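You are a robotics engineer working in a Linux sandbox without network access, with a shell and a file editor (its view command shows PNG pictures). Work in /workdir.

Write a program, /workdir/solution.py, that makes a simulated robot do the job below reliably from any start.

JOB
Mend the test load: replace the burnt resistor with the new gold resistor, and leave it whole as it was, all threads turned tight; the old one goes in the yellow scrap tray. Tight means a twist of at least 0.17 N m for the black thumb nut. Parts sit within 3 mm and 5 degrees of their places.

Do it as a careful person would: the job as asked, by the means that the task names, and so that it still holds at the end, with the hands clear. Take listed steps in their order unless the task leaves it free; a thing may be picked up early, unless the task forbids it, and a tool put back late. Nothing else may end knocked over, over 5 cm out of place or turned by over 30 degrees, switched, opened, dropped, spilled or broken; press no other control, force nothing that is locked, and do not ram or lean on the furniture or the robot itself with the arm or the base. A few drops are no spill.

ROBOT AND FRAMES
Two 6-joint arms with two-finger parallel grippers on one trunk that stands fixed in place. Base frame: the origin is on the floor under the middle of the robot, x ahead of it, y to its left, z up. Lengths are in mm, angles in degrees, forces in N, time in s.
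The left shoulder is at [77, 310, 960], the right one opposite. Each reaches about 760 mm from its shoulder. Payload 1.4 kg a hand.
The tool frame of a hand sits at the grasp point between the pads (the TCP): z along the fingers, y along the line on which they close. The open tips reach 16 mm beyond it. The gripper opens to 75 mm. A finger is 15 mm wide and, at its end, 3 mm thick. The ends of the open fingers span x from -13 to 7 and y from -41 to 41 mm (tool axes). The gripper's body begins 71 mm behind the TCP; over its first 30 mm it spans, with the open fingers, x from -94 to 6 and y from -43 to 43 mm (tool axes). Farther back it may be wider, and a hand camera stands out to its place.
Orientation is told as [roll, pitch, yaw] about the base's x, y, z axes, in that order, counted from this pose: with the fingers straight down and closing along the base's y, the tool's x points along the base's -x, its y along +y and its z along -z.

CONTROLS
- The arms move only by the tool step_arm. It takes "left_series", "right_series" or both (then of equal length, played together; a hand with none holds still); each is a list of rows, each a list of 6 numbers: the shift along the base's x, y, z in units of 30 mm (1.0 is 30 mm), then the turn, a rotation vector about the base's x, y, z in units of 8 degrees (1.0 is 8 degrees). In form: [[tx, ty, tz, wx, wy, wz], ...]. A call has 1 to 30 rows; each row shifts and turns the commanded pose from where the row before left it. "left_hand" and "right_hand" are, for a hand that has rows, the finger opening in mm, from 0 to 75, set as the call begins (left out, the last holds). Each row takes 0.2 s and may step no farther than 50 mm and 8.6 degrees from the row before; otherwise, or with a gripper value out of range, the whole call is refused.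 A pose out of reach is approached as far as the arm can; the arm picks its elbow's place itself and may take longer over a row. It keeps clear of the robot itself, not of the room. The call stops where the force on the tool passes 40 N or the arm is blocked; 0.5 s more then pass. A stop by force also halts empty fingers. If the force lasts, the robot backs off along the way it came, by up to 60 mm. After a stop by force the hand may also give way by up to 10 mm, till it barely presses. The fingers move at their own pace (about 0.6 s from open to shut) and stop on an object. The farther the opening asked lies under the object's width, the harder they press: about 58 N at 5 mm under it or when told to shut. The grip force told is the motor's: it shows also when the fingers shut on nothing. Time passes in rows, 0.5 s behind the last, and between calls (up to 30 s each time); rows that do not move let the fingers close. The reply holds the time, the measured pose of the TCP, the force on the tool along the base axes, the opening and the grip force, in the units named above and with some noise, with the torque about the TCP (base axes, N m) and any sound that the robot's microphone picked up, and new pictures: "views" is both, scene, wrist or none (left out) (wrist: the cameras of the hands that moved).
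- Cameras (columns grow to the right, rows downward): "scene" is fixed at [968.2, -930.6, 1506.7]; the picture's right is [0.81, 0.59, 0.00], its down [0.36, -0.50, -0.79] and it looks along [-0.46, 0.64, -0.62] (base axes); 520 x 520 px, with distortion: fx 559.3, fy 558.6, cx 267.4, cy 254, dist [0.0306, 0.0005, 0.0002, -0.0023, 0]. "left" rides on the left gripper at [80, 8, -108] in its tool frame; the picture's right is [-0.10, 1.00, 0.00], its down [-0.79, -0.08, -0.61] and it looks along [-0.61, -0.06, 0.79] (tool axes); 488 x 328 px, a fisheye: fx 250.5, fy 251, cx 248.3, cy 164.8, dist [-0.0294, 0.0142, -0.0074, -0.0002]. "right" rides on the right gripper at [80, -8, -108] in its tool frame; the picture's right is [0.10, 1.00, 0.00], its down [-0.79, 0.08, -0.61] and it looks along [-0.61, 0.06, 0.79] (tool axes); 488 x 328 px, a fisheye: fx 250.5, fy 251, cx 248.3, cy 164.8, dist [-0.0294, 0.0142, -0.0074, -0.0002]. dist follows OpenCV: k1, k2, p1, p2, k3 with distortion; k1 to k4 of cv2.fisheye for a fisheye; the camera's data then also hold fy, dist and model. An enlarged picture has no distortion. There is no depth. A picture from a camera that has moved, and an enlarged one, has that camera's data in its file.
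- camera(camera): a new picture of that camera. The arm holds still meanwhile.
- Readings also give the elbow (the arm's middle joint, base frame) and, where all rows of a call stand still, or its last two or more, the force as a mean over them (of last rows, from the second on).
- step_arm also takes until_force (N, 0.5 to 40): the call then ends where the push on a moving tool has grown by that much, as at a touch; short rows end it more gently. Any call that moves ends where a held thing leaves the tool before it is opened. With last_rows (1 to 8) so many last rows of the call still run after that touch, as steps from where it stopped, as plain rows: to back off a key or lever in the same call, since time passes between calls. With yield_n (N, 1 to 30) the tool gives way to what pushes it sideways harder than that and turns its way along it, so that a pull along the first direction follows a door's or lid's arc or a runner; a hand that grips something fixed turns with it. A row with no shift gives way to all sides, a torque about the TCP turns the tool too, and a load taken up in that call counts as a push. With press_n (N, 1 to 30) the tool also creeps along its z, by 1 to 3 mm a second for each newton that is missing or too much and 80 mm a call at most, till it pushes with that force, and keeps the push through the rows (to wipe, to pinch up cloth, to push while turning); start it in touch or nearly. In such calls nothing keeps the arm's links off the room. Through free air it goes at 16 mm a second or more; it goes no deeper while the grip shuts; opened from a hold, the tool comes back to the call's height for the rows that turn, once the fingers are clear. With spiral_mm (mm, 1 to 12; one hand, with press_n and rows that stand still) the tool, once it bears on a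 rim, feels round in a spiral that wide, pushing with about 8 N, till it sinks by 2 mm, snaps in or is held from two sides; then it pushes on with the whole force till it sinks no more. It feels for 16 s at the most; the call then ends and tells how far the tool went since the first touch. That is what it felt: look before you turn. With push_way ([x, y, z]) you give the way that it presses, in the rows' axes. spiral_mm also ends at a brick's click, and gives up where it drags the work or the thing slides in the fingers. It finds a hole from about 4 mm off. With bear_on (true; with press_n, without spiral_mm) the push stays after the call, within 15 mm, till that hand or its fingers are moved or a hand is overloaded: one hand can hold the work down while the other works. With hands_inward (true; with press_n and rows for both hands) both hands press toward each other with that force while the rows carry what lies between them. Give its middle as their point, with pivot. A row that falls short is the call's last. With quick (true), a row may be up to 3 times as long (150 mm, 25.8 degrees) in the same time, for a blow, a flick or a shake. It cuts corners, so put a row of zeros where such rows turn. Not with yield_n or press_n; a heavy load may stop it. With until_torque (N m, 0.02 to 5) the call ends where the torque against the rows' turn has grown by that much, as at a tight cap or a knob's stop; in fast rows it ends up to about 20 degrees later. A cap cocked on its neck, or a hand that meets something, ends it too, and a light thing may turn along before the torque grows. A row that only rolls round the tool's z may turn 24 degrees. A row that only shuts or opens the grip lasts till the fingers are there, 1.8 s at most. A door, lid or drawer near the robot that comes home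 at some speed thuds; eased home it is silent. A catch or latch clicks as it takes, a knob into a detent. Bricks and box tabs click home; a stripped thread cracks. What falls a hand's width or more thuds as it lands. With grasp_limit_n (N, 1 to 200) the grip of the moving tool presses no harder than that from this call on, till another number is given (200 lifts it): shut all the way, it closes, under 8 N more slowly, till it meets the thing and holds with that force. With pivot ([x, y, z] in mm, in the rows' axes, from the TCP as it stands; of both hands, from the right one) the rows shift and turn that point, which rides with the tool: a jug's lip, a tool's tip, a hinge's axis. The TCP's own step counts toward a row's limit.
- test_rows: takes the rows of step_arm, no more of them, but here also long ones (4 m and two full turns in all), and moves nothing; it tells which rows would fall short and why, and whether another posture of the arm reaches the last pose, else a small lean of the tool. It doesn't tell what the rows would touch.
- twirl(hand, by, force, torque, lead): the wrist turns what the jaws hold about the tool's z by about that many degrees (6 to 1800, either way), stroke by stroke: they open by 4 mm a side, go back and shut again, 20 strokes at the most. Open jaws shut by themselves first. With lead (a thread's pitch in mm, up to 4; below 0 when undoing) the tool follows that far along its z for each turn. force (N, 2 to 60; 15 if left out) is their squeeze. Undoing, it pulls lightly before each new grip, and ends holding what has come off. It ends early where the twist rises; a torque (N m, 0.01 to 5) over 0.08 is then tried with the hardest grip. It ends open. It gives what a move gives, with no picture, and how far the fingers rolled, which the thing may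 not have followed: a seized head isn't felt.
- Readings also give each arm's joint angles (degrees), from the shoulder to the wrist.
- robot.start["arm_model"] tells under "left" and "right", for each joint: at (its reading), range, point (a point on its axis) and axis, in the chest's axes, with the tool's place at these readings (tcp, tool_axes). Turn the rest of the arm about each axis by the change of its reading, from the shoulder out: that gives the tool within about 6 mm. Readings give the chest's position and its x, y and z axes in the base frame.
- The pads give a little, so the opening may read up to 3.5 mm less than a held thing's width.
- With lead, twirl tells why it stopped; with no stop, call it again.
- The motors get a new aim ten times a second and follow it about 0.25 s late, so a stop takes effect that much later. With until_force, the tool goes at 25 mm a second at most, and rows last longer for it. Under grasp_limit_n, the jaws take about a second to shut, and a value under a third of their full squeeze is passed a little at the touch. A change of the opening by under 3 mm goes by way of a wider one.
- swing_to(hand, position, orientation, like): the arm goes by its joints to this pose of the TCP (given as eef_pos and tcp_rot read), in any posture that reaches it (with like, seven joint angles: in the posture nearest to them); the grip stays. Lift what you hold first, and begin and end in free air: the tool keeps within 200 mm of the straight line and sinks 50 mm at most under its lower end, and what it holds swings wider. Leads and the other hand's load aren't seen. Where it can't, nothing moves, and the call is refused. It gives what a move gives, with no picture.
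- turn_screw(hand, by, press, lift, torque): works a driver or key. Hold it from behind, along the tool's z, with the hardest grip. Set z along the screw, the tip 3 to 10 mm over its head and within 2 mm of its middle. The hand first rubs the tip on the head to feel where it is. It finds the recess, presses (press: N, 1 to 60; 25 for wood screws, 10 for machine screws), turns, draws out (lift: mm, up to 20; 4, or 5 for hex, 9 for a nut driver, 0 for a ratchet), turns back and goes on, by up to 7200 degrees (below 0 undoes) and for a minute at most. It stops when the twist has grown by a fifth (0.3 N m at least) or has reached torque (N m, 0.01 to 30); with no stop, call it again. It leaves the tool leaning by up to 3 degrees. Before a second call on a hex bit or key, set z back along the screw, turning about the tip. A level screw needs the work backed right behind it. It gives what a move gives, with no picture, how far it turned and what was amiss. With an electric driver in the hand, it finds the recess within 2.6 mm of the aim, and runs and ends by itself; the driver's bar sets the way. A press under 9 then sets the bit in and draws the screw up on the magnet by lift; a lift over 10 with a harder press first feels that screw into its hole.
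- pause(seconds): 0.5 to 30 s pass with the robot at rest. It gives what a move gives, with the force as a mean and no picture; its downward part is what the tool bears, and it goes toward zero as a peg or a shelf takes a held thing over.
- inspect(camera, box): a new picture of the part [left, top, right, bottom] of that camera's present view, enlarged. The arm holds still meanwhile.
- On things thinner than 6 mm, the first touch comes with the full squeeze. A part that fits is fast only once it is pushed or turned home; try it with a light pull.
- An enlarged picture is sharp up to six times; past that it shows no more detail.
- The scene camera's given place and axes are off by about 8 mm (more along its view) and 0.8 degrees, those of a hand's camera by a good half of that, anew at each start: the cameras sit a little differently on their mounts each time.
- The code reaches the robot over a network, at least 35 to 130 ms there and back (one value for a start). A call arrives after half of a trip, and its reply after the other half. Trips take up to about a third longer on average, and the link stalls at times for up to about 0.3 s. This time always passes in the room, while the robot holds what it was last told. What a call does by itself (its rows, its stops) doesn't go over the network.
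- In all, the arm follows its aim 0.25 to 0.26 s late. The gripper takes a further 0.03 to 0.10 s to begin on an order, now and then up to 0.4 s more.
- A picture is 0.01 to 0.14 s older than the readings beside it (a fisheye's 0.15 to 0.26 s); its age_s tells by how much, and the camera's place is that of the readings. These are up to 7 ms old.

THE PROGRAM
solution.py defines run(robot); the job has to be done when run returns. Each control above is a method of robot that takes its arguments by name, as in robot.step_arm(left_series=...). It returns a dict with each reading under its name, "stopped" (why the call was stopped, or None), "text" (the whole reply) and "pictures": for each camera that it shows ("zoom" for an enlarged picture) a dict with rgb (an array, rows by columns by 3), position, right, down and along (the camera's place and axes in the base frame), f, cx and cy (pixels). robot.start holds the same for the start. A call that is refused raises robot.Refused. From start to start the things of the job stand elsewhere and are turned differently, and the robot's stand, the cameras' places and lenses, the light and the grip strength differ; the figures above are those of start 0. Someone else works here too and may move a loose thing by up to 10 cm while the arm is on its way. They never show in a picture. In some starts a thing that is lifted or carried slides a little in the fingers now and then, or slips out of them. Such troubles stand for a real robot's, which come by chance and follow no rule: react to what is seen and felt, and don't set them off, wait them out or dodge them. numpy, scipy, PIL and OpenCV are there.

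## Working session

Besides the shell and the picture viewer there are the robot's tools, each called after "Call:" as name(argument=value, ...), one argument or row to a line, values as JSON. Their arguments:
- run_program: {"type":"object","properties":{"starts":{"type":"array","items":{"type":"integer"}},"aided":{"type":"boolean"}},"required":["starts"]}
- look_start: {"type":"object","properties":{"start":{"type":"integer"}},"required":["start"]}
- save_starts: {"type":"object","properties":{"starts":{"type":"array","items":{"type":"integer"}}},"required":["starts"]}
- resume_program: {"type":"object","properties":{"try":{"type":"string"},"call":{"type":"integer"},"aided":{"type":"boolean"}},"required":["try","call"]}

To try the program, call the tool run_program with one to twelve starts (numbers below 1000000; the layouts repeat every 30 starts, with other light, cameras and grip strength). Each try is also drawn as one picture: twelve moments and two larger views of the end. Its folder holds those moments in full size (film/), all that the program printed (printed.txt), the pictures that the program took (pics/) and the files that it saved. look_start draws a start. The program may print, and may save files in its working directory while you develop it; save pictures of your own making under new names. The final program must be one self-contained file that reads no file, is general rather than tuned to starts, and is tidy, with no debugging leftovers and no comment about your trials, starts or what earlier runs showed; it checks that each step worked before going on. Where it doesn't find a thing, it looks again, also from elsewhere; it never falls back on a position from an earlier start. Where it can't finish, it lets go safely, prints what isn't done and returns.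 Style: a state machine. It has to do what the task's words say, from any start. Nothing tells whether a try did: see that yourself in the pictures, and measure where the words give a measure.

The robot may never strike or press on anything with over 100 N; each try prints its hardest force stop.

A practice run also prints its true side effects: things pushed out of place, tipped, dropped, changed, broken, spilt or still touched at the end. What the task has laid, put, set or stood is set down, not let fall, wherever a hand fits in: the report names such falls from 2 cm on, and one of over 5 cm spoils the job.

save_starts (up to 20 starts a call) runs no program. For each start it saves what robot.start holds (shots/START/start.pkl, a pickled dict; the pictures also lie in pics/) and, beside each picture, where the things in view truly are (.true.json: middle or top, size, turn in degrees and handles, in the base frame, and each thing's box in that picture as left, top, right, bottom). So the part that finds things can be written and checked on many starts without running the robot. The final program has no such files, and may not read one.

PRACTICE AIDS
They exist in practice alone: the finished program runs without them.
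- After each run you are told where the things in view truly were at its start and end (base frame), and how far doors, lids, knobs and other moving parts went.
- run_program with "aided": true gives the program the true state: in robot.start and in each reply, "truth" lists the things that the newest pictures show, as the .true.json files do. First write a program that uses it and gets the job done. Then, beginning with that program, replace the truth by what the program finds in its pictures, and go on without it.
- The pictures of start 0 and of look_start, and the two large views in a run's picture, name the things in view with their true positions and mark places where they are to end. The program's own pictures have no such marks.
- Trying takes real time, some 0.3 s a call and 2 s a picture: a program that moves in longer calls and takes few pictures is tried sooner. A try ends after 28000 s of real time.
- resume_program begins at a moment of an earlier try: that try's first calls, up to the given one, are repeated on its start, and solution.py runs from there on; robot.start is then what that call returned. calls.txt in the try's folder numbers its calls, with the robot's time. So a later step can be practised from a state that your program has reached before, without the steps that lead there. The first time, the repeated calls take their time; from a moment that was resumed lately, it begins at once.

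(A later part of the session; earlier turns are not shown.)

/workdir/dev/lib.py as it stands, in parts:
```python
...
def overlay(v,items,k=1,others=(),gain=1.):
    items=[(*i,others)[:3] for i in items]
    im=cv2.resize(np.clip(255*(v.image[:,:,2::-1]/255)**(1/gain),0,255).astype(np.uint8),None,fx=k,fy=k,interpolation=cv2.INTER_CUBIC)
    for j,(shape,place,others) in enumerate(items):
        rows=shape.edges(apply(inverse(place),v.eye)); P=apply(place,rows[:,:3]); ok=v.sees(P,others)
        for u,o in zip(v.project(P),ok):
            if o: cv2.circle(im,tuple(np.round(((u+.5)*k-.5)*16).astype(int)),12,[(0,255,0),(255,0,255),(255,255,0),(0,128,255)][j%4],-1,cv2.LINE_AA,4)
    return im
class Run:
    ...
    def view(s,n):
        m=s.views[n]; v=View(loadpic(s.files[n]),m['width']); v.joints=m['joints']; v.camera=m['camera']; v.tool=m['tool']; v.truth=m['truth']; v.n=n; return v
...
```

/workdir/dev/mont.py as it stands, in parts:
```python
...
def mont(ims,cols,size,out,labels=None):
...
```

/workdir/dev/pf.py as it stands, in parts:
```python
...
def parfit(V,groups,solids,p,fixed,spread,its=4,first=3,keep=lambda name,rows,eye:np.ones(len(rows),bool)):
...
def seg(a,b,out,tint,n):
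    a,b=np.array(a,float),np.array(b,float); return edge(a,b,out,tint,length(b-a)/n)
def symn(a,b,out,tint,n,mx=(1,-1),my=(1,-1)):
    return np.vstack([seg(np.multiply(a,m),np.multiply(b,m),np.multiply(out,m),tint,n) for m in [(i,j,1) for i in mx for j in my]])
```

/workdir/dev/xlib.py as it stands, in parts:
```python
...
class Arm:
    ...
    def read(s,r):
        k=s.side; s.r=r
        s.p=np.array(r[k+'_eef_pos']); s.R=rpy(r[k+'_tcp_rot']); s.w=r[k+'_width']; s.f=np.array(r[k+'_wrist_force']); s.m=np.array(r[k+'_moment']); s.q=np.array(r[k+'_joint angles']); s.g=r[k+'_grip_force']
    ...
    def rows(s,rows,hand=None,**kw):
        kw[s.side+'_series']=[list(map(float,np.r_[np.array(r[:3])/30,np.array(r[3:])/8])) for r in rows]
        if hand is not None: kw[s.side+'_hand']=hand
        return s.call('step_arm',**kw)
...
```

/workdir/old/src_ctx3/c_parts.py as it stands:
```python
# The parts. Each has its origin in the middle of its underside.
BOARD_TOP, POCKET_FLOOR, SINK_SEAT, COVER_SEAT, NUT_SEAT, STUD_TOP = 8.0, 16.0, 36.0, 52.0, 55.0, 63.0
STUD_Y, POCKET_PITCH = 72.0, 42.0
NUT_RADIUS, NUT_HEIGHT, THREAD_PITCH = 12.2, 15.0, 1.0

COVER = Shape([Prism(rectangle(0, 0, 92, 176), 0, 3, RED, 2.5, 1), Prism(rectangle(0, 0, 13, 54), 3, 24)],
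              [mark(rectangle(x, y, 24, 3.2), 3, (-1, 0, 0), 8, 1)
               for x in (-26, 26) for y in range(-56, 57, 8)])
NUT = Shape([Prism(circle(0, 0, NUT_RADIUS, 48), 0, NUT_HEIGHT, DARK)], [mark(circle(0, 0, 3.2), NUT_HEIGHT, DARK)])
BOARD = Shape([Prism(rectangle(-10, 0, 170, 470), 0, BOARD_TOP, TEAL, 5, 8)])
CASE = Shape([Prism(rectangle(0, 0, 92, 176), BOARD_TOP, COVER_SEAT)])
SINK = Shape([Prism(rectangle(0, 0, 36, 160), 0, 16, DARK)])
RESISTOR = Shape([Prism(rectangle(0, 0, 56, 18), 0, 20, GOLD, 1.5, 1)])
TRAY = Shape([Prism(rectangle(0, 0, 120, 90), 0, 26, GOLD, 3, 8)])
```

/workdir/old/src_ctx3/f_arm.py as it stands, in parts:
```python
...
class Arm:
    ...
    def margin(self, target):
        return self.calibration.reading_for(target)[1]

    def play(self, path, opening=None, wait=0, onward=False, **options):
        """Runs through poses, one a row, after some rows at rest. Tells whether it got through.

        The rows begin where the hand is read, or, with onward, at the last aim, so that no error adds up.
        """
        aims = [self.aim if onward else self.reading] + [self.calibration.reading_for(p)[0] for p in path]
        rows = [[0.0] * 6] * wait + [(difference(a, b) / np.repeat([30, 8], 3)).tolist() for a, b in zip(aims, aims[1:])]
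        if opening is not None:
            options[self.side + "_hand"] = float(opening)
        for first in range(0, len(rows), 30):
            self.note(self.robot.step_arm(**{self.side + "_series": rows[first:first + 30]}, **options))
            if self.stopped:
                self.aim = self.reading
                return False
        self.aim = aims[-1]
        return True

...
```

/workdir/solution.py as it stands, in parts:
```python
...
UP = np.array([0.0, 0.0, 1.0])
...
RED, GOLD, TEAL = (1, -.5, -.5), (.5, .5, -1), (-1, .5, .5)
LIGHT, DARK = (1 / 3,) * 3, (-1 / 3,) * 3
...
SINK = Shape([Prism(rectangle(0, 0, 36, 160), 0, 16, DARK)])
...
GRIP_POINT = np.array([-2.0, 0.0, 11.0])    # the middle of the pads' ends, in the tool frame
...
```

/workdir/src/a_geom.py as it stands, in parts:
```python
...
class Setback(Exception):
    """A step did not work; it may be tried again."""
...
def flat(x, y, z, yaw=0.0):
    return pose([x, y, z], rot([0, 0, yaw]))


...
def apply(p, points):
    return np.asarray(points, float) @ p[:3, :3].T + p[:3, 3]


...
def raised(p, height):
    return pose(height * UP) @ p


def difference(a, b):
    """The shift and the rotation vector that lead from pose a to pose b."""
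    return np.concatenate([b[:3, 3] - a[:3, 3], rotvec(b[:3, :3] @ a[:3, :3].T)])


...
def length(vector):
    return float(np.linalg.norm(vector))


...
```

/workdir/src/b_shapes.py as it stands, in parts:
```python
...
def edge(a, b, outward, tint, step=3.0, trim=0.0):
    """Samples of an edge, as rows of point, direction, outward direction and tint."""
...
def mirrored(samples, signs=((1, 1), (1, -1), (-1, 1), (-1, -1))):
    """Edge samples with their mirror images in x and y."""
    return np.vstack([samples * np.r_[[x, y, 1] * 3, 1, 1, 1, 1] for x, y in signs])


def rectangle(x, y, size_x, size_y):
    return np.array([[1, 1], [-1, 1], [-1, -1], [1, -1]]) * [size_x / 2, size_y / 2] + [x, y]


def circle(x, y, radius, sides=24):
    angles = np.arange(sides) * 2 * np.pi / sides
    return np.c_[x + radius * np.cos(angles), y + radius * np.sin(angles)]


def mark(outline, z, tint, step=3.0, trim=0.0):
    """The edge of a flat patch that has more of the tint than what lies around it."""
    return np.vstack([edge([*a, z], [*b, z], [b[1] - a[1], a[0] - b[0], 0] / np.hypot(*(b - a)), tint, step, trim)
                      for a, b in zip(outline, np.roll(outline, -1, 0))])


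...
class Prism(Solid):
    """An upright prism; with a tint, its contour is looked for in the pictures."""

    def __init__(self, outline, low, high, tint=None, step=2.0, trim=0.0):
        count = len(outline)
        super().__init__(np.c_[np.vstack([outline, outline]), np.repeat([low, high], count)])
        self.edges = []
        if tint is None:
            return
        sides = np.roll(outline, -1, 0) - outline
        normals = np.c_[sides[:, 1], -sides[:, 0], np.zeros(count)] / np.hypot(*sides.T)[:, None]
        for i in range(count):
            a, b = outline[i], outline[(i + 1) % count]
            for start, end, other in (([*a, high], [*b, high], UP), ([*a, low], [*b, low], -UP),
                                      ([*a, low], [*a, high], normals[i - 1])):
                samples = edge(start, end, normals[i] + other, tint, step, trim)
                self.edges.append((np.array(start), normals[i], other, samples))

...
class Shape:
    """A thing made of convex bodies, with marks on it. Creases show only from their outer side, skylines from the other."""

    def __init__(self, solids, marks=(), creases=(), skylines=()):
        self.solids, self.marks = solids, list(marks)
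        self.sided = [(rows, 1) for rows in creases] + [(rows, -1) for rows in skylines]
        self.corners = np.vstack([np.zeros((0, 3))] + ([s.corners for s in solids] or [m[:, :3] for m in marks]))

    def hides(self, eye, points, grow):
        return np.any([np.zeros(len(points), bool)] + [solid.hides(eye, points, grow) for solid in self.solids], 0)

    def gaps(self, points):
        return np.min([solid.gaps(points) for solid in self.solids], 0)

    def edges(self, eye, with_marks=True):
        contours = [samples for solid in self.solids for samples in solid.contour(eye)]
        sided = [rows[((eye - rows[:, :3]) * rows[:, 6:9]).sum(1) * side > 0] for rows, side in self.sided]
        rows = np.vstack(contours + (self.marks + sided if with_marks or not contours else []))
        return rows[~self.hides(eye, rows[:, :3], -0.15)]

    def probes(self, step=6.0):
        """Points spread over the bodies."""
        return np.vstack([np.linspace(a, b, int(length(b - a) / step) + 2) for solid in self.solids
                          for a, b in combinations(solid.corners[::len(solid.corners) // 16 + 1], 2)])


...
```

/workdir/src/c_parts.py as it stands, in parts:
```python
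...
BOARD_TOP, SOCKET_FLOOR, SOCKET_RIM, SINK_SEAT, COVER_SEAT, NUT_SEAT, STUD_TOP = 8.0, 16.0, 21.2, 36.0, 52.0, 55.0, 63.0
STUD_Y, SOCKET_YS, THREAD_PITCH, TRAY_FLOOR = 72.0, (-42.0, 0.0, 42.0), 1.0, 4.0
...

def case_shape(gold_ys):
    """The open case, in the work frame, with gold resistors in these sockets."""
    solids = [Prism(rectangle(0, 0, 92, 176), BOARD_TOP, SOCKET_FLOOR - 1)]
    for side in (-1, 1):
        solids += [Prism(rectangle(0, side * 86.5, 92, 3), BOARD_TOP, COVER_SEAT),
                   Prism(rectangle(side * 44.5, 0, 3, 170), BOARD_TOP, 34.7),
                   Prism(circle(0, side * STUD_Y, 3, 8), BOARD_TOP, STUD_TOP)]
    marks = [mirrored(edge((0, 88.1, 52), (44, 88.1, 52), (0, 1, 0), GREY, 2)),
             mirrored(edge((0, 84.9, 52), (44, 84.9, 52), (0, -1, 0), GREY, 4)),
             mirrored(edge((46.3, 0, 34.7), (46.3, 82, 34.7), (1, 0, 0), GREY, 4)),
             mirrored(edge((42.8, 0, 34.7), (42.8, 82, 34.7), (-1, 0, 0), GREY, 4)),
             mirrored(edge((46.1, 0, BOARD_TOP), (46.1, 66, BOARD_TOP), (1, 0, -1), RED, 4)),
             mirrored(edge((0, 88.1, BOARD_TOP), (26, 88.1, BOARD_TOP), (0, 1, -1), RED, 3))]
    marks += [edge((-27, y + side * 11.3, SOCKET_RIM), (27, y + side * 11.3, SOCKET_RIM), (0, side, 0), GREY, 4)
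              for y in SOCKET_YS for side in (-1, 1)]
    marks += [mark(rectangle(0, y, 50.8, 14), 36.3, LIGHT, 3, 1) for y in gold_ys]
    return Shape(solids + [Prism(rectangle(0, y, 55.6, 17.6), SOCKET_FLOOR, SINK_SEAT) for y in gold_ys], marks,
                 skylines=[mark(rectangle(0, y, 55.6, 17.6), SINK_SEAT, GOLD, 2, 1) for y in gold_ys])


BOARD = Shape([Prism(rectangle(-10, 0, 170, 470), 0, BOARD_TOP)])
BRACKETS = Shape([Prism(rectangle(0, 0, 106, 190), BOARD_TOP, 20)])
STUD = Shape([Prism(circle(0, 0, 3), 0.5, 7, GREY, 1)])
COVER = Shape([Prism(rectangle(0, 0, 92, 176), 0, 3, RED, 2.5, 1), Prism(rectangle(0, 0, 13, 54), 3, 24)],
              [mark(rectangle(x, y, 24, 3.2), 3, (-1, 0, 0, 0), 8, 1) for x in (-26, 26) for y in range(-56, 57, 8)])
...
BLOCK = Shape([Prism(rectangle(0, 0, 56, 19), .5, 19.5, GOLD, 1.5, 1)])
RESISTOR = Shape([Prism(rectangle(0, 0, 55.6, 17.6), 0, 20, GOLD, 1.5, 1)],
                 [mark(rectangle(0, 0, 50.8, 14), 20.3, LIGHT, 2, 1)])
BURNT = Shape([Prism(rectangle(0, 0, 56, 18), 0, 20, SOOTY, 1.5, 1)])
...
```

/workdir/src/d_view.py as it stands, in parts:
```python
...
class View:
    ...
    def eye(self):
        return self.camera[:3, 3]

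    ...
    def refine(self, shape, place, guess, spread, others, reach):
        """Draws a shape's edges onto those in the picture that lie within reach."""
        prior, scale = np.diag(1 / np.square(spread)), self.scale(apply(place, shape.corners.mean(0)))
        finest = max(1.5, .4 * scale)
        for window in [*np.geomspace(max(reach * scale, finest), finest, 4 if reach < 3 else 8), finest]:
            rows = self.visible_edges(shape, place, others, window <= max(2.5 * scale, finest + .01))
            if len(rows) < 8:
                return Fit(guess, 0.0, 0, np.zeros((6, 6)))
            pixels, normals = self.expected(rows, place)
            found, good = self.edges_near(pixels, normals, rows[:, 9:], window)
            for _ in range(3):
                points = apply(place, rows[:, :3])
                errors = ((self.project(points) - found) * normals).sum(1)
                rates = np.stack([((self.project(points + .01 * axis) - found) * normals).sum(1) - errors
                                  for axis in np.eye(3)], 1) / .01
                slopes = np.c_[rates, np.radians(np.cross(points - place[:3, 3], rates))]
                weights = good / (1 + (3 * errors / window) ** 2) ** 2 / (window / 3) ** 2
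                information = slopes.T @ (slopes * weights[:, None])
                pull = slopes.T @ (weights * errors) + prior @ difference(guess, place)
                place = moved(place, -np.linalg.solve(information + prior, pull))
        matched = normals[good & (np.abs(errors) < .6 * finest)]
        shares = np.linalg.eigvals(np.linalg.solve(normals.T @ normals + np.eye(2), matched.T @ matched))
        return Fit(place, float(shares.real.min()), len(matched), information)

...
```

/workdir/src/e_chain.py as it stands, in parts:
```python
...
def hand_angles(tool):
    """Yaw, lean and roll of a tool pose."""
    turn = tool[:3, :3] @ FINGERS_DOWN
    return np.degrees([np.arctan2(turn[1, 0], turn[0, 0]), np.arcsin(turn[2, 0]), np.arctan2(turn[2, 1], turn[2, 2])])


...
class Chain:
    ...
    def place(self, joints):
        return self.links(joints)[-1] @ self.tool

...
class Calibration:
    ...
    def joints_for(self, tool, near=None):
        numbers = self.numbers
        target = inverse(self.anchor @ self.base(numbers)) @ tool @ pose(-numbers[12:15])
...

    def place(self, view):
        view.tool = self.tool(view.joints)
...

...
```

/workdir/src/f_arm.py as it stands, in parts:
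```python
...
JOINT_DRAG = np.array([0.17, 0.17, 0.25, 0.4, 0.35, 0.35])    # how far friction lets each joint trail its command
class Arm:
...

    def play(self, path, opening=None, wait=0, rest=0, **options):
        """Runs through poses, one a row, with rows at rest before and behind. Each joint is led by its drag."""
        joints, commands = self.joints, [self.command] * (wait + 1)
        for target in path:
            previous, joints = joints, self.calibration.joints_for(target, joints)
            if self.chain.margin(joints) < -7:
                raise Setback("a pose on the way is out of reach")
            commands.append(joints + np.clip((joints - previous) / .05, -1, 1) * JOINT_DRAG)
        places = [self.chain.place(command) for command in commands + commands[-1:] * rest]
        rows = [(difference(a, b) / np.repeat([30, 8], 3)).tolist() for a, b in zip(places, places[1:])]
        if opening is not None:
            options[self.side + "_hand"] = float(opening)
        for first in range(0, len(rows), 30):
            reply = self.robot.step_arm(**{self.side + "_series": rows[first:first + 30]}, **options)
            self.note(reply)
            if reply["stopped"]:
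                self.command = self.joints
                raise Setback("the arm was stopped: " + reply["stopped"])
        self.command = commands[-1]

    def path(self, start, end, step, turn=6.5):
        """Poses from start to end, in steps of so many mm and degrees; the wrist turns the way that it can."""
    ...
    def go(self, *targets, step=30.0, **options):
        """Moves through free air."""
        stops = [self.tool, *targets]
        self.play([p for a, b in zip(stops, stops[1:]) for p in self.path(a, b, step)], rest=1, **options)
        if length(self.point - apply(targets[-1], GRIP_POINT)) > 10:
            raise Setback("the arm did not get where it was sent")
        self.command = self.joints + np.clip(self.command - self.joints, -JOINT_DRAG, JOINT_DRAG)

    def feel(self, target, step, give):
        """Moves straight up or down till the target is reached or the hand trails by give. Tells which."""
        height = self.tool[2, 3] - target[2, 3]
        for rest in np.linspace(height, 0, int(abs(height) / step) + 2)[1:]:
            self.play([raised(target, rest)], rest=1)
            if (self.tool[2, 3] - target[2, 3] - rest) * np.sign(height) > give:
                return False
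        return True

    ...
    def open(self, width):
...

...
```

View /workdir/tmp/a.jpg

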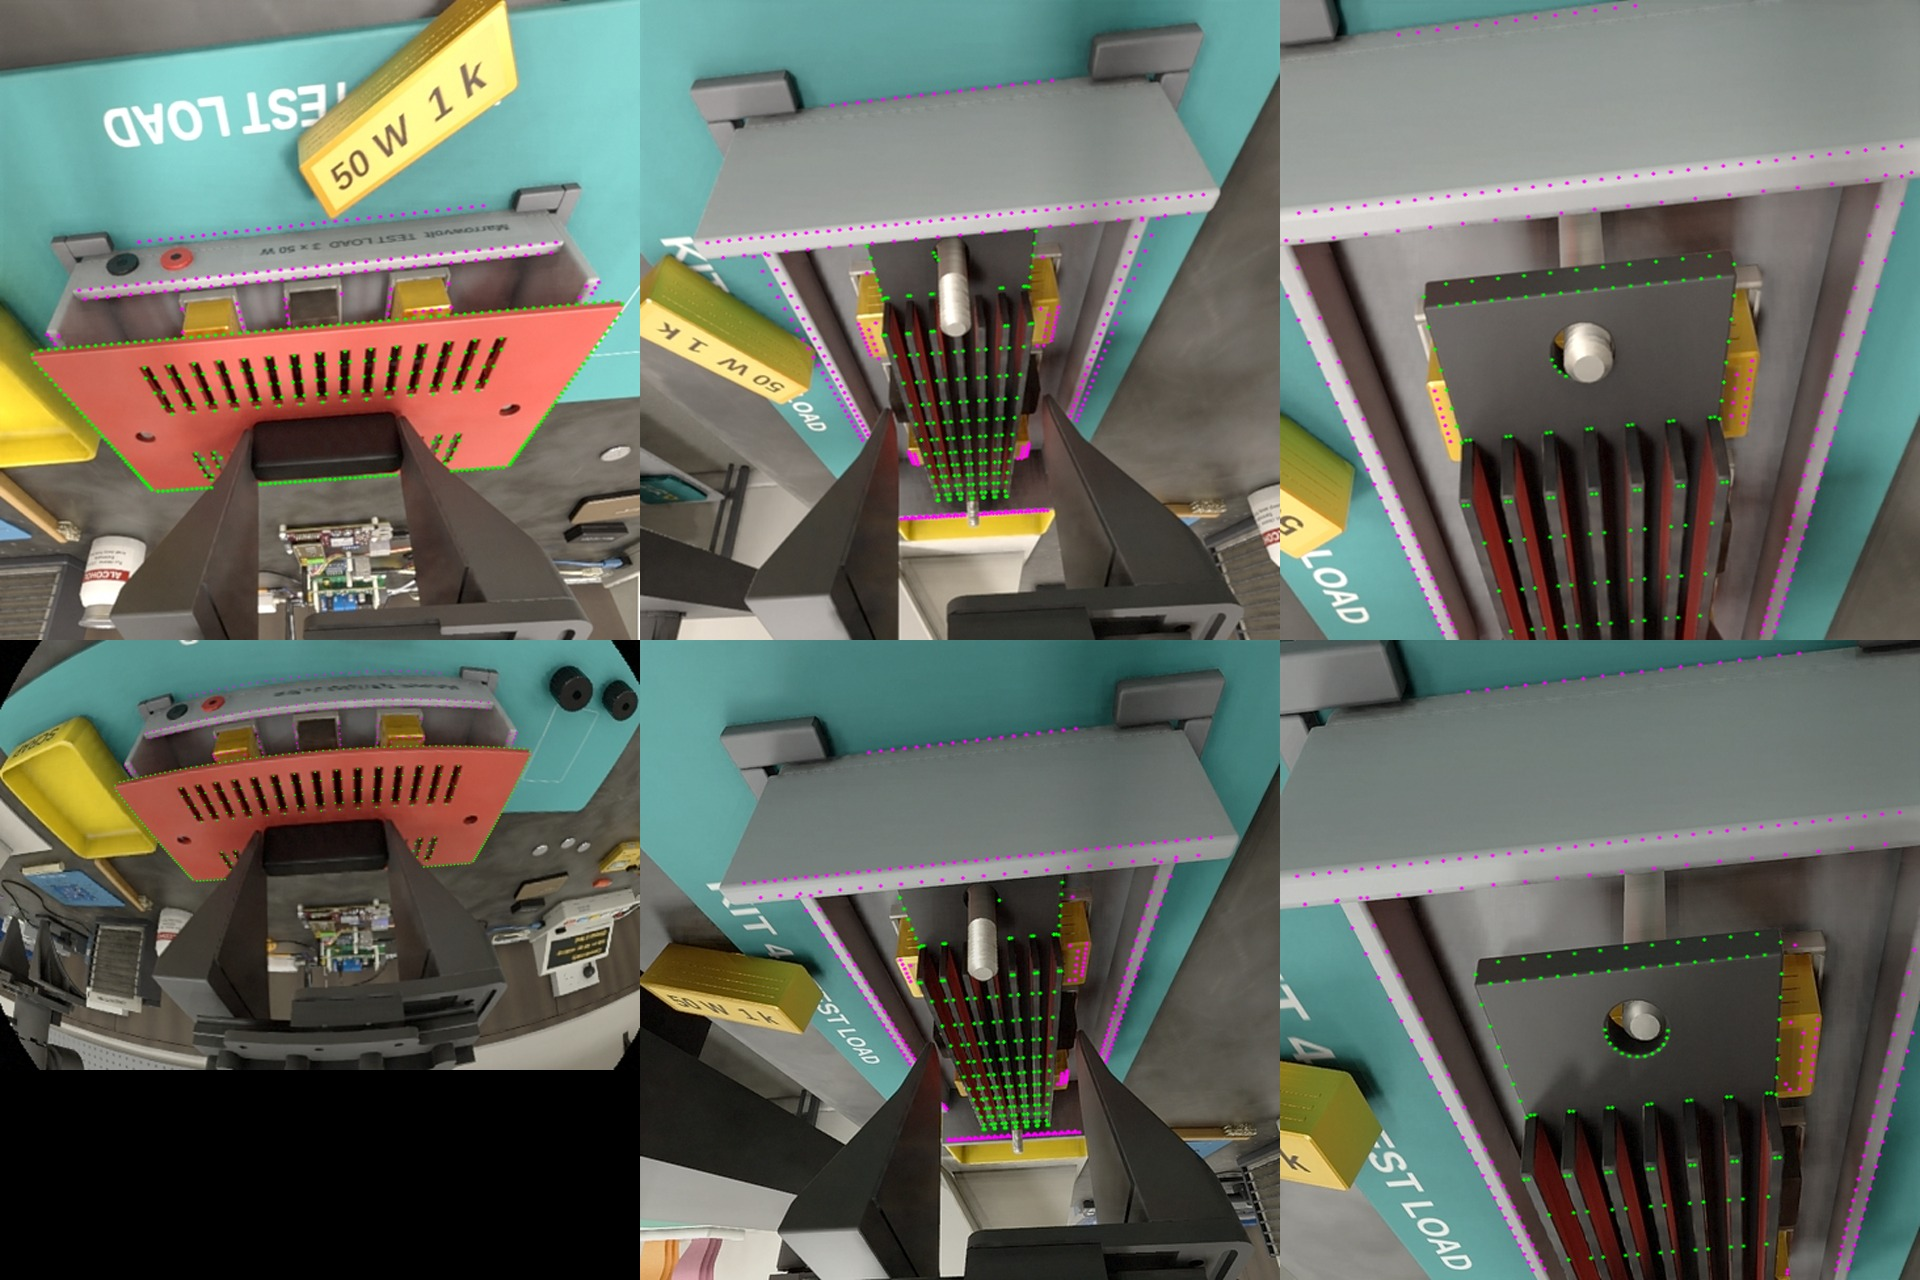

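```bash
cd /workdir && cat > dev/an18.py <<'E'
import sys; sys.path.insert(0,'/workdir/dev')
from pf import *
def groups(p):
    G={}
    G['end_o']=symn((0,p['end_o'],p['ze']),(44,p['end_o'],p['ze']),(0,1,0),GREY,15); G['end_i']=symn((0,p['end_i'],p['ze']),(44,p['end_i'],p['ze']),(0,-1,0),GREY,15)
    G['end_x']=symn((p['ex'],85.5,p['ze']),(p['ex'],87.5,p['ze']),(1,0,0),GREY,3)
    G['fr_o']=symn((p['fr_o'],0,p['zf']),(p['fr_o'],82,p['zf']),(1,0,0),GREY,15); G['fr_i']=symn((p['fr_i'],0,p['zf']),(p['fr_i'],82,p['zf']),(-1,0,0),GREY,15)
    G['fr_b']=symn((46,0,p['zb']),(46,66,p['zb']),(1,0,-1),RED,12); G['end_b']=symn((0,88,p['zb2']),(26,88,p['zb2']),(0,1,-1),RED,8)
    G['ry_o']=np.vstack([seg((-27,y+s*p['ry_o'],p['zr']),(27,y+s*p['ry_o'],p['zr']),(0,s,0),GREY,10) for y in(-42,0,42) for s in(-1,1)])
    G['rx_o']=np.vstack([seg((s*p['rx_o'],y-9,p['zr']),(s*p['rx_o'],y+9,p['zr']),(s,0,0),GREY,6) for y in(-42,0,42) for s in(-1,1)])
    G['lab_y']=np.vstack([symn((0,42+s*p['lab_y'],p['zl']),(24,42+s*p['lab_y'],p['zl']),(0,s,0),LIGHT,8) for s in(-1,1)])
    G['lab_x']=symn((p['lab_x'],36,p['zl']),(p['lab_x'],48,p['zl']),(1,0,0),LIGHT,6)
    G['top_y']=np.vstack([symn((0,42+s*p['top_y'],p['zt']),(26,42+s*p['top_y'],p['zt']),(0,s,0),GOLD,8) for s in(-1,1)])
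    G['top_x']=symn((p['top_x'],35,p['zt']),(p['top_x'],49,p['zt']),(1,0,0),GOLD,6)
    G['tip']=np.vstack([mark(circle(0,s*72,p['rt'],16),p['zs'],GREY,50) for s in(-1,1)])
    return G
def solids(p):
    return [Prism(rectangle(0,s*86.5,92,3),8,p['ze']) for s in(-1,1)]+[Prism(rectangle(s*44.5,0,3,170),8,p['zf']) for s in(-1,1)]+[Prism(rectangle(0,y,55.6,17.4),16,min(p['zt'],p['zl'])) for y in(-42,0,42)]+[Prism(circle(0,s*72,3,8),8,61.5) for s in(-1,1)]+[Prism(rectangle(0,0,91,175),8,12)]
def keep(k,rows,eye):
    f=((eye-rows[:,:3])*rows[:,6:9]).sum(1)>0
    return {'top_y':~f,'top_x':~f,'tip':~f}.get(k,np.ones(len(rows),bool))
p=dict(end_o=88,end_i=85,ex=46,ze=52,fr_o=46,fr_i=43,zf=34.7,zb=10,zb2=9,ry_o=11.3,rx_o=30,zr=21.2,lab_y=7,lab_x=25.4,zl=36.3,top_y=8.8,top_x=27.8,zt=36,rt=2.4,zs=63)
V=[]; I=np.eye(4)
for d,o in(('011_start4',0),('011_start14',-5)):
    R=Run(d)
    for n in (236,239,242,245,248,250,260,263): v=R.view(n+o); V.append([v,[(BURNT,flat(*(apply(v.tool,GRIP_POINT)-15*UP),hand_angles(v.tool)[0]))] if n>255 else [],I,I])
    for n in (188,191,194,197,205): V.append([R.view(n+o),[(SINK,flat(0,0,36))],I,I])
p=parfit(V,groups,solids,p,['zt'],[2,2,2,.5,.5,.7],keep=keep,its=5)
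mont([overlay(v,[(Shape(solids(p),list(groups(p).values())),T)],2,b,1.3) for v,b,T,_ in [V[i] for i in(1,4,7,12)]],2,(960,960),'tmp/a.jpg')
E
python dev/an18.py
```

```text
236 [ 2.4   1.19  0.08  0.37 -0.33  0.58] 0.76 458
239 [ 1.41  0.97 -0.36  0.23 -0.22  0.8 ] 0.74 465
242 [ 1.29 -0.31  0.4  -0.1  -0.35  0.51] 0.75 446
245 [ 0.24 -1.54 -0.01 -0.35  0.1   0.51] 0.37 266
248 [ 0.28 -0.68 -0.31  0.1  -0.42  0.33] 0.76 443
250 [-0.41 -0.28 -0.41  0.14 -0.43  0.28] 0.71 418
260 [-3.15  2.5  -3.56  0.46  0.85  0.46] 0.75 467
263 [ 2.02 -2.25  0.48 -0.23 -0.26  0.48] 0.47 299
188 [ 1.66  1.11 -0.98  0.15  1.26  0.54] 0.7 275
191 [-0.8   0.88  0.08  0.09 -0.48  0.56] 0.51 255
194 [ 1.25 -0.16  0.04 -0.06 -0.25  0.54] 0.76 271
197 [ 0.19 -3.65 -1.81 -1.21 -0.23  0.76] 0.48 185
205 [-1.31 -1.42 -0.49 -0.11  0.14  0.34] 0.47 165
231 [ 1.17  0.89 -0.05  0.18 -0.23  0.38] 0.82 478
234 [ 0.53 -0.49 -0.32  0.05 -0.34  0.28] 0.79 481
237 [ 1.92 -0.36  0.53 -0.14 -0.1   0.34] 0.78 442
240 [ 0.83 -3.23 -0.78 -0.74  0.03 -0.05] 0.44 268
243 [-2.19 -0.39 -0.21  0.09 -0.16  0.23] 0.63 402
245 [ 1.26  0.23 -1.03  0.05 -0.59  0.3 ] 0.72 408
255 [ 0.86 -0.03  0.18 -0.05 -0.07  0.29] 0.81 481
258 [ 2.08 -1.46 -0.17 -0.63 -0.08  0.29] 0.5 301
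183 [ 0.02 -1.26 -1.93 -1.31  1.05 -0.06] 0.88 341
186 [ 1.2  -0.79 -1.25  0.16 -0.5   0.38] 0.77 315
189 [ 0.19 -1.02 -2.17 -1.33  1.01 -0.77] 0.83 270
192 [-0.12 -3.71 -3.08 -1.01  0.07 -0.02] 0.69 218
200 [ 0.5  -1.05 -0.4  -0.24  0.26  0.36] 0.41 176
{'end_o': 87.94, 'end_i': 84.22, 'ex': 45.88, 'ze': 52.17, 'fr_o': 46.29, 'fr_i': 42.75, 'zf': 33.29, 'zb': 9.91, 'zb2': 10.05, 'ry_o': 11.38, 'rx_o': 30.3, 'zr': 21.14, 'lab_y': 7.03, 'lab_x': 25.02, 'zl': 36.47, 'top_y': 8.86, 'top_x': 27.9, 'zt': 36, 'rt': 2.22, 'zs': 63.04}
end_o 1219 1324 1324 [0.05 0.11]
end_i 1116 1325 1326 [0.07 0.18]
end_x 140 224 243 [0.14 0.5 ]
fr_o 620 1089 1419 [0.15 0.91]
fr_i 662 1117 1430 [0.18 0.56]
fr_b 304 375 425 [0.11 0.24]
end_b 56 62 62 [0.06 0.2 ]
ry_o 418 612 665 [0.14 0.46]
rx_o 316 453 520 [0.11 0.47]
lab_y 980 1065 1072 [0.04 0.09]
lab_x 336 484 532 [0.1  0.44]
top_y 524 548 548 [0.05 0.1 ]
top_x 232 292 314 [0.05 0.27]
tip 169 389 404 [0.33 0.69]
```

View /workdir/tmp/a.jpg

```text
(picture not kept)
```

```bash
cd /workdir && sed -i 's/end_i=85,ex=46,ze=52,fr_o=46,fr_i=43,zf=34.7,zb=10,zb2=9/end_i=84.2,ex=46,ze=52,fr_o=46,fr_i=42.2,zf=30,zb=8,zb2=9/; s/rectangle(0,s\*86.5,92,3)/rectangle(0,s*86.1,92,3.6)/; s/rectangle(s\*44.5,0,3,170)/rectangle(s*44.1,0,3.6,170)/' dev/an18.py && python dev/an18.py
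```

```text
236 [ 2.48  1.11 -0.12  0.28 -0.27  0.55] 0.9 507
239 [ 1.49  0.97 -0.46  0.21 -0.17  0.8 ] 0.95 521
242 [ 1.36 -0.36  0.26 -0.13 -0.37  0.51] 0.94 498
245 [ 0.28 -1.29  0.18 -0.27  0.    0.55] 0.86 379
248 [ 0.51 -0.68 -0.41  0.09 -0.22  0.34] 0.88 492
250 [-0.02 -0.28 -0.5   0.12 -0.17  0.3 ] 0.86 460
260 [-3.09  2.49 -3.66  0.44  0.8   0.44] 0.95 521
263 [ 2.   -2.13  0.58 -0.16 -0.3   0.48] 0.92 382
188 [ 2.88  1.17 -0.44  0.29 -0.26  0.55] 0.91 352
191 [ 1.7   0.9   0.    0.12 -0.32  0.56] 0.92 351
194 [ 1.34 -0.25 -0.14 -0.12 -0.29  0.52] 0.92 321
197 [-0.13 -0.87  0.66 -0.3  -0.03  0.56] 0.84 258
205 [-1.34 -1.4  -0.45 -0.12  0.18  0.33] 0.54 209
231 [ 1.23  0.81 -0.27  0.08 -0.16  0.34] 0.92 516
234 [ 0.59 -0.49 -0.43  0.04 -0.24  0.28] 0.96 529
237 [ 1.97 -0.44  0.38 -0.19 -0.18  0.32] 0.94 486
240 [ 1.45 -1.91  0.42 -0.23 -0.02  0.07] 0.8 354
243 [ 0.76 -0.38 -0.26  0.09 -0.15  0.23] 0.89 494
245 [ 1.73  0.23 -1.14  0.03 -0.33  0.29] 0.81 449
255 [ 0.87 -0.02  0.09 -0.04 -0.17  0.28] 0.97 527
258 [ 1.63 -0.79  0.6  -0.24 -0.12  0.25] 0.92 376
183 [ 0.4  -0.43 -0.59 -0.12  0.18  0.3 ] 0.9 346
186 [ 1.29 -0.8  -1.39  0.13 -0.27  0.38] 0.9 342
189 [ 0.54 -0.11 -0.5  -0.03  0.02  0.08] 0.88 284
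192 [-0.2  -0.51 -0.1  -0.01  0.47 -0.19] 0.81 241
200 [ 0.35 -1.08 -0.52 -0.21  0.4   0.28] 0.67 219
{'end_o': 87.97, 'end_i': 84.24, 'ex': 45.94, 'ze': 52.19, 'fr_o': 45.88, 'fr_i': 42.22, 'zf': 31.77, 'zb': 9.64, 'zb2': -0.33, 'ry_o': 11.36, 'rx_o': 30.29, 'zr': 21.09, 'lab_y': 7.03, 'lab_x': 25.0, 'zl': 36.51, 'top_y': 8.87, 'top_x': 27.91, 'zt': 36, 'rt': 2.28, 'zs': 62.92}
end_o 1268 1324 1324 [0.04 0.08]
end_i 1129 1325 1326 [0.07 0.17]
end_x 196 242 243 [0.12 0.24]
fr_o 1348 1427 1427 [0.04 0.11]
fr_i 1278 1432 1432 [0.1  0.19]
fr_b 392 420 425 [0.05 0.1 ]
end_b 30 30 62 [0.03 0.07]
ry_o 394 604 662 [0.15 0.47]
rx_o 350 473 520 [0.08 0.42]
lab_y 979 1059 1069 [0.05 0.09]
lab_x 446 491 532 [0.05 0.11]
top_y 537 548 548 [0.05 0.1 ]
top_x 312 312 320 [0.04 0.08]
tip 198 388 404 [0.23 0.63]
```

```bash
cd /workdir && python - <<'E'
s=open('src/c_parts.py').read()
a=s.index('def case_shape'); b=s.index('BOARD = Shape')
s=s[:a]+'''def case_shape(gold_ys):
    """The open case, in the work frame, with gold resistors in these sockets."""
    solids = [Prism(rectangle(0, 0, 91.6, 175.6), BOARD_TOP, SOCKET_FLOOR - 1)]
    for side in (-1, 1):
        solids += [Prism(rectangle(0, side * 86.1, 91.8, 3.7), BOARD_TOP, COVER_SEAT),
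                   Prism(rectangle(side * 44.05, 0, 3.7, 170), BOARD_TOP, 31.8),
                   Prism(circle(0, side * STUD_Y, 3, 8), BOARD_TOP, STUD_TOP)]
    lines = (((0, 87.95, 52.15), (44, 87.95, 52.15), (0, 1, 0), GREY, 3),
             ((0, 84.25, 52.15), (44, 84.25, 52.15), (0, -1, 0), GREY, 4),
             ((45.9, 85, 52.15), (45.9, 87.2, 52.15), (1, 0, 0), GREY, .7),
             ((45.9, 0, 31.8), (45.9, 82, 31.8), (1, 0, 0), GREY, 4),
             ((42.2, 0, 31.8), (42.2, 82, 31.8), (-1, 0, 0), GREY, 5),
             ((46, 0, 9.65), (46, 66, 9.65), (1, 0, -1), RED, 5),
             ((0, 88, 9.65), (26, 88, 9.65), (0, 1, -1), RED, 4))
    return Shape(solids + [Prism(rectangle(0, y, 55.6, 17.6), SOCKET_FLOOR, SINK_SEAT) for y in gold_ys],
                 [mirrored(edge(*line)) for line in lines] + [label_mark(y, SOCKET_FLOOR) for y in gold_ys],
                 skylines=[mark(rectangle(0, y, 55.8, 17.75), SINK_SEAT, GOLD, 2, 1) for y in gold_ys])


def label_mark(y, z):
    return mark(rectangle(0, y, 50, 14.05), z + 20.5, LIGHT, 2.5, 1)


'''+s[b:]
s=s.replace('''RESISTOR = Shape([Prism(rectangle(0, 0, 55.6, 17.6), 0, 20, GOLD, 1.5, 1)],
                 [mark(rectangle(0, 0, 50.8, 14), 20.3, LIGHT, 2, 1)])''','''RESISTOR = Shape([Prism(rectangle(0, 0, 55.8, 17.75), 0, 20, GOLD, 1.5, 1)], [label_mark(0, 0)])''')
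open('src/c_parts.py','w').write(s)
E
python dev/an17.py
```

```text
166 COVER [ 0.65 -0.08  1.28 -0.05 -0.33 -0.22] 0.9 321 [0.05 0.03 0.04 0.03 0.05 0.03] 
166 CASE [2.42 3.85 4.5  0.04 0.21 0.4 ] 0.06 54 [5.22 6.76 4.03 5.67 2.87 4.25] [-1.98 -4.44 49.63]
169 COVER [ 0.6  -0.04  1.28  0.04 -0.2  -0.1 ] 0.87 314 [0.05 0.03 0.03 0.03 0.05 0.03] 
169 CASE [ 0.79 -0.66  1.08 -0.11 -0.21  0.28] 0.54 107 [0.12 0.18 0.26 0.48 0.16 0.31] [-0.69  0.36 62.77]
191 SINK [ 1.48  0.91  0.28  0.4  -0.09  0.82] 0.57 161 [0.15 0.08 0.14 0.3  0.19 0.26] 
191 CASE [ 1.64  0.9   0.06  0.11 -0.27  0.56] 0.98 309 [0.05 0.03 0.04 0.07 0.04 0.04] [ 0.01  0.08 36.22]
205 SINK [-1.24 -0.76  0.13  0.08 -0.23  0.33] 0.74 145 [0.06 0.19 0.11 0.07 0.2  0.05] 
205 CASE [-1.31 -1.6  -0.41 -0.22  0.12  0.34] 0.69 207 [0.04 0.05 0.04 0.03 0.07 0.03] [-0.    0.69 36.55]
214 SINK [-0.35 -0.76 -0.4   0.31  0.05  0.26] 0.64 140 [0.11 0.16 0.14 0.09 0.3  0.09] 
214 CASE [-0.32 -1.31  1.41 -0.36  0.03  0.47] 0.95 204 [0.06 0.15 0.09 0.1  0.14 0.04] [-0.88  0.77 55.83]
215 SINK [-0.14 -1.23  0.47 -0.31  0.38  0.37] 0.59 76 [0.14 0.09 0.16 0.16 0.22 0.12] 
215 CASE [ 0.1  -1.87  1.5  -0.35 -0.24  0.54] 0.51 133 [0.03 0.1  0.05 0.07 0.09 0.03] [-0.8   0.87 56.62]
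217 SINK [-0.27 -0.83 -0.55  0.41  0.17  0.46] 0.65 144 [0.11 0.15 0.13 0.1  0.3  0.08] 
217 CASE [-0.21 -1.13  1.42 -0.33  0.04  0.47] 0.95 151 [0.18 0.3  0.11 0.13 0.58 0.05] [-0.72  0.99 76.49]
239 BURNT [-3.69  0.19  6.78 -1.41  0.57  0.72] 0.89 109 [0.38 0.19 0.53 0.57 1.05 0.13] 
239 CASE [ 1.46  0.96 -0.43  0.19 -0.12  0.79] 0.99 451 [0.04 0.03 0.04 0.07 0.05 0.03] [-5.11 -0.61 23.23]
250 BURNT [ 1.12 -0.74 -1.72 -0.31 -1.17 -0.33] 0.79 87 [0.7  0.3  0.46 0.9  1.39 0.18] 
250 CASE [-0.01 -0.31 -0.48  0.15 -0.19  0.32] 0.95 423 [0.07 0.03 0.04 0.05 0.06 0.06] [ 1.17 -0.4  14.75]
161 COVER [ 2.96 -0.42  1.09  0.03  0.05  0.3 ] 0.93 298 [0.07 0.03 0.05 0.04 0.07 0.05] 
161 CASE [ 1.69  0.01  1.77 -0.13 -0.38  0.28] 0.44 97 [ 1.18 93.89  2.51  0.98  0.71  0.69] [ 0.4  -0.14 53.54]
164 COVER [ 2.98 -0.45  1.09 -0.04 -0.06  0.28] 0.93 297 [0.07 0.03 0.05 0.04 0.07 0.05] 
164 CASE [ 1.57 -0.73  1.31 -0.06 -0.31  0.24] 0.91 123 [0.15 0.17 0.25 0.43 0.22 0.29] [ 0.91  0.21 63.32]
186 SINK [ 1.4  -0.81 -1.22 -1.15 -0.59 -0.72] 0.57 177 [0.21 0.12 0.23 0.4  0.3  0.33] 
186 CASE [ 1.26 -0.8  -1.35  0.07 -0.23  0.36] 0.97 308 [0.08 0.05 0.07 0.11 0.08 0.07] [ 0.29  0.03 36.14]
200 SINK [ 0.47 -1.59 -0.1   0.33  0.34  0.24] 0.74 139 [0.07 0.19 0.12 0.08 0.22 0.05] 
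200 CASE [ 0.36 -1.27 -0.51 -0.31  0.38  0.29] 0.76 208 [0.05 0.05 0.04 0.03 0.08 0.04] [-0.13 -0.51 36.41]
209 SINK [-0.56  0.48  0.31  0.1   0.58  0.32] 0.68 158 [0.09 0.17 0.13 0.1  0.28 0.07] 
209 CASE [ 0.75 -1.55  0.77 -0.24  0.16  0.1 ] 0.94 183 [0.06 0.14 0.09 0.09 0.15 0.04] [-0.77  1.18 60.32]
210 SINK [ 0.03 -0.24  0.75 -0.58  0.28  0.71] 0.56 67 [0.23 0.09 0.16 0.17 0.27 0.18] 
210 CASE [ 1.1  -1.93  0.94 -0.27  0.21  0.22] 0.5 119 [0.04 0.12 0.06 0.08 0.1  0.03] [-0.57  0.8  60.59]
212 SINK [-0.62  0.24  0.37  0.08  1.25  0.36] 0.62 142 [0.1  0.18 0.14 0.12 0.28 0.07] 
212 CASE [ 0.53 -1.35  0.72 -0.16  0.31  0.1 ] 0.93 130 [0.11 0.21 0.15 0.14 0.25 0.06] [-2.21  2.05 79.96]
234 BURNT [-2.69 -0.25  4.15 -0.84  1.05  0.11] 0.66 84 [0.46 0.19 0.65 0.58 1.04 0.15] 
234 CASE [ 0.54 -0.49 -0.4   0.04 -0.17  0.28] 0.99 451 [0.04 0.03 0.04 0.06 0.05 0.03] [-3.17  0.27 20.57]
245 BURNT [ 0.62  0.11  1.09 -1.55  5.49 -0.68] 0.89 109 [0.48 0.22 0.38 0.66 0.38 0.14] 
245 CASE [ 1.71  0.23 -1.12  0.02 -0.32  0.28] 0.96 420 [0.07 0.03 0.04 0.05 0.05 0.06] [-1.   -0.1  18.21]
```

```bash
cd /workdir && python - <<'E'
s=open('src/b_shapes.py').read()
s=s.replace('''    def __init__(self, outline, low, high, tint=None, step=2.0, trim=0.0):''','''    def __init__(self, outline, low, high, tint=None, step=2.0, trim=0.0):''')
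s=s.replace('''    """A thing made of convex bodies, with marks on it. Creases show only from their outer side, skylines from the other."""

    def __init__(self, solids, marks=(), creases=(), skylines=()):
        self.solids, self.marks = solids, list(marks)
        self.sided = [(rows, 1) for rows in creases] + [(rows, -1) for rows in skylines]
''','''    """A thing made of convex bodies, with marks on it. Creases are marks that show from their outer side only."""

    def __init__(self, solids, marks=(), creases=()):
        self.solids, self.marks, self.creases = solids, list(marks), creases
''')
s=s.replace('''        sided = [rows[((eye - rows[:, :3]) * rows[:, 6:9]).sum(1) * side > 0] for rows, side in self.sided]
        rows = np.vstack(contours + (self.marks + sided if with_marks or not contours else []))
''','''        creases = [rows[((eye - rows[:, :3]) * rows[:, 6:9]).sum(1) > 0] for rows in self.creases]
        rows = np.vstack(contours + (self.marks + creases if with_marks or not contours else []))
''')
open('src/b_shapes.py','w').write(s)
s=open('src/c_parts.py').read()
a=s.index('    return Shape(solids + [Prism(rectangle(0, y, 55.6'); b=s.index('def label_mark')
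s=s[:a]+'''    solids += [Prism(rectangle(0, y, 60, 22.6), BOARD_TOP, SOCKET_RIM + .8) for y in SOCKET_YS]
    solids += [Prism(rectangle(0, y, 55.8, 17.75), SOCKET_FLOOR, SINK_SEAT, GOLD, 1.5, 1) for y in gold_ys]
    return Shape(solids, [mirrored(edge(*line)) for line in lines] + [label_mark(y, SOCKET_FLOOR) for y in gold_ys])


'''+s[b:]
open('src/c_parts.py','w').write(s)
s=open('src/d_view.py').read()
s=s.replace("finest = max(1.5, .4 * scale)","finest = max(1.5, .5 * scale)").replace("< .6 * finest","< .65 * finest")
open('src/d_view.py','w').write(s)
s=open('src/f_arm.py').read()
s=s.replace('''        stops = [self.tool, *targets]
        self.play([p for a, b in zip(stops, stops[1:]) for p in self.path(a, b, step)], rest=1, **options)
''','''        stops = [self.tool, *targets]
        legs = [self.path(a, b, step) + [b] for a, b in zip(stops, stops[1:]) if length(difference(a, b)) > .01]
        self.play(sum(legs, []), **options)
''')
s=s.replace('''        joints, commands = self.joints, [self.command] * (wait + 1)
        for target in path:
            previous, joints = joints, self.calibration.joints_for(target, joints)
            if self.chain.margin(joints) < -7:
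                raise Setback("a pose on the way is out of reach")
            commands.append(joints + np.clip((joints - previous) / .05, -1, 1) * JOINT_DRAG)
        places = [self.chain.place(command) for command in commands + commands[-1:] * rest]
''','''        joints, commands, lead = self.joints, [self.command] * (wait + 1), np.zeros(6)
        for target in path:
            previous, joints = joints, self.calibration.joints_for(target, joints)
            if self.chain.margin(joints) < -7:
                raise Setback("a pose on the way is out of reach")
            lead = np.clip(lead + 5 * (joints - previous), -JOINT_DRAG, JOINT_DRAG)
            commands.append(joints + lead)
        places = [self.chain.place(command) for command in commands]
''').replace("opening=None, wait=0, rest=0, **options","opening=None, wait=0, **options").replace("with rows at rest before and behind","after some rows at rest").replace("self.play([raised(target, rest)], rest=1)","self.play([raised(target, rest)] * 2)")
open('src/f_arm.py','w').write(s)
E
python dev/an17.py | grep -v SINK
```

```text
166 COVER [ 0.65 -0.08  1.28 -0.05 -0.33 -0.22] 0.92 325 [0.05 0.03 0.04 0.03 0.05 0.03] 
166 CASE [ 1.14 -0.56 -0.34  0.05  0.1   0.32] 0.91 108 [0.15 0.32 0.33 0.66 0.18 0.45] [-0.59 -0.03 54.47]
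169 COVER [ 0.6  -0.04  1.28  0.04 -0.2  -0.1 ] 0.89 317 [0.05 0.03 0.03 0.03 0.05 0.03] 
169 CASE [ 0.99 -0.41  0.65  0.02 -0.13  0.36] 0.89 125 [0.13 0.22 0.27 0.46 0.16 0.3 ] [-0.97  0.26 63.19]
191 CASE [ 1.65  0.9   0.05  0.1  -0.28  0.56] 0.98 329 [0.05 0.03 0.04 0.07 0.04 0.04] [-0.01  0.08 36.24]
205 CASE [-1.3  -1.62 -0.41 -0.24  0.1   0.34] 0.71 253 [0.04 0.05 0.04 0.03 0.07 0.03] [ 0.01  0.71 36.54]
214 CASE [-0.31 -1.4   1.42 -0.41  0.01  0.48] 0.95 220 [0.06 0.14 0.09 0.09 0.13 0.04] [-0.85  0.81 55.82]
215 CASE [ 0.09 -1.89  1.5  -0.36 -0.21  0.54] 0.5 148 [0.03 0.09 0.05 0.06 0.08 0.03] [-0.83  0.87 56.61]
217 CASE [-0.2  -1.18  1.42 -0.35  0.01  0.47] 0.95 154 [0.17 0.29 0.11 0.13 0.57 0.05] [-0.69  1.01 76.49]
239 BURNT [-3.68  1.37  6.73  2.02  0.52  0.62] 0.91 111 [0.38 0.21 0.54 0.61 1.07 0.13] 
239 CASE [ 1.47  0.96 -0.43  0.2  -0.12  0.79] 0.95 496 [0.04 0.03 0.04 0.07 0.05 0.03] [-5.09  0.57 23.17]
250 BURNT [ 1.33 -0.73 -1.85 -0.32 -1.14 -0.34] 0.84 83 [0.73 0.38 0.45 1.15 1.37 0.18] 
250 CASE [ 0.03 -0.31 -0.5   0.15 -0.19  0.32] 0.95 474 [0.07 0.03 0.04 0.05 0.05 0.06] [ 1.36 -0.39 14.65]
161 COVER [ 2.96 -0.42  1.09  0.03  0.05  0.3 ] 0.96 302 [0.07 0.03 0.05 0.04 0.07 0.05] 
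161 CASE [ 2.28 -0.88  0.57 -0.12 -0.14  0.29] 0.92 112 [0.21 0.46 0.48 0.9  0.28 0.63] [-0.42  0.76 54.75]
164 COVER [ 2.98 -0.45  1.09 -0.04 -0.06  0.28] 0.95 301 [0.07 0.03 0.05 0.04 0.07 0.05] 
164 CASE [ 1.66 -0.74  1.13 -0.02 -0.27  0.27] 0.96 141 [0.15 0.18 0.25 0.39 0.23 0.27] [ 0.77  0.27 63.51]
186 CASE [ 1.29 -0.8  -1.37  0.07 -0.24  0.37] 0.98 328 [0.08 0.04 0.07 0.11 0.08 0.07] [ 0.24  0.04 36.17]
200 CASE [ 0.38 -1.28 -0.51 -0.31  0.35  0.31] 0.79 249 [0.04 0.05 0.04 0.03 0.08 0.04] [-0.13 -0.51 36.41]
209 CASE [ 0.76 -1.59  0.78 -0.26  0.11  0.11] 0.96 205 [0.06 0.13 0.09 0.09 0.14 0.04] [-0.73  1.19 60.31]
210 CASE [ 1.1  -1.96  0.95 -0.3   0.17  0.22] 0.48 137 [0.04 0.11 0.06 0.08 0.09 0.03] [-0.57  0.8  60.57]
212 CASE [ 0.54 -1.48  0.73 -0.2   0.26  0.1 ] 0.93 145 [0.11 0.2  0.15 0.14 0.24 0.05] [-2.15  2.12 79.96]
234 BURNT [-5.01  0.37  7.57 -0.14  5.16 -0.04] 0.85 104 [0.35 0.16 0.52 0.48 0.68 0.13] 
234 CASE [ 0.55 -0.49 -0.4   0.04 -0.17  0.28] 0.97 501 [0.04 0.03 0.04 0.06 0.05 0.03] [-5.48  0.9  23.99]
245 BURNT [-1.56  0.83  1.87  0.19  3.73 -0.3 ] 0.91 99 [0.77 0.32 0.4  0.94 0.92 0.16] 
245 CASE [ 1.74  0.22 -1.14  0.03 -0.32  0.28] 0.94 471 [0.07 0.03 0.04 0.05 0.05 0.06] [-3.19  0.63 19.03]
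```

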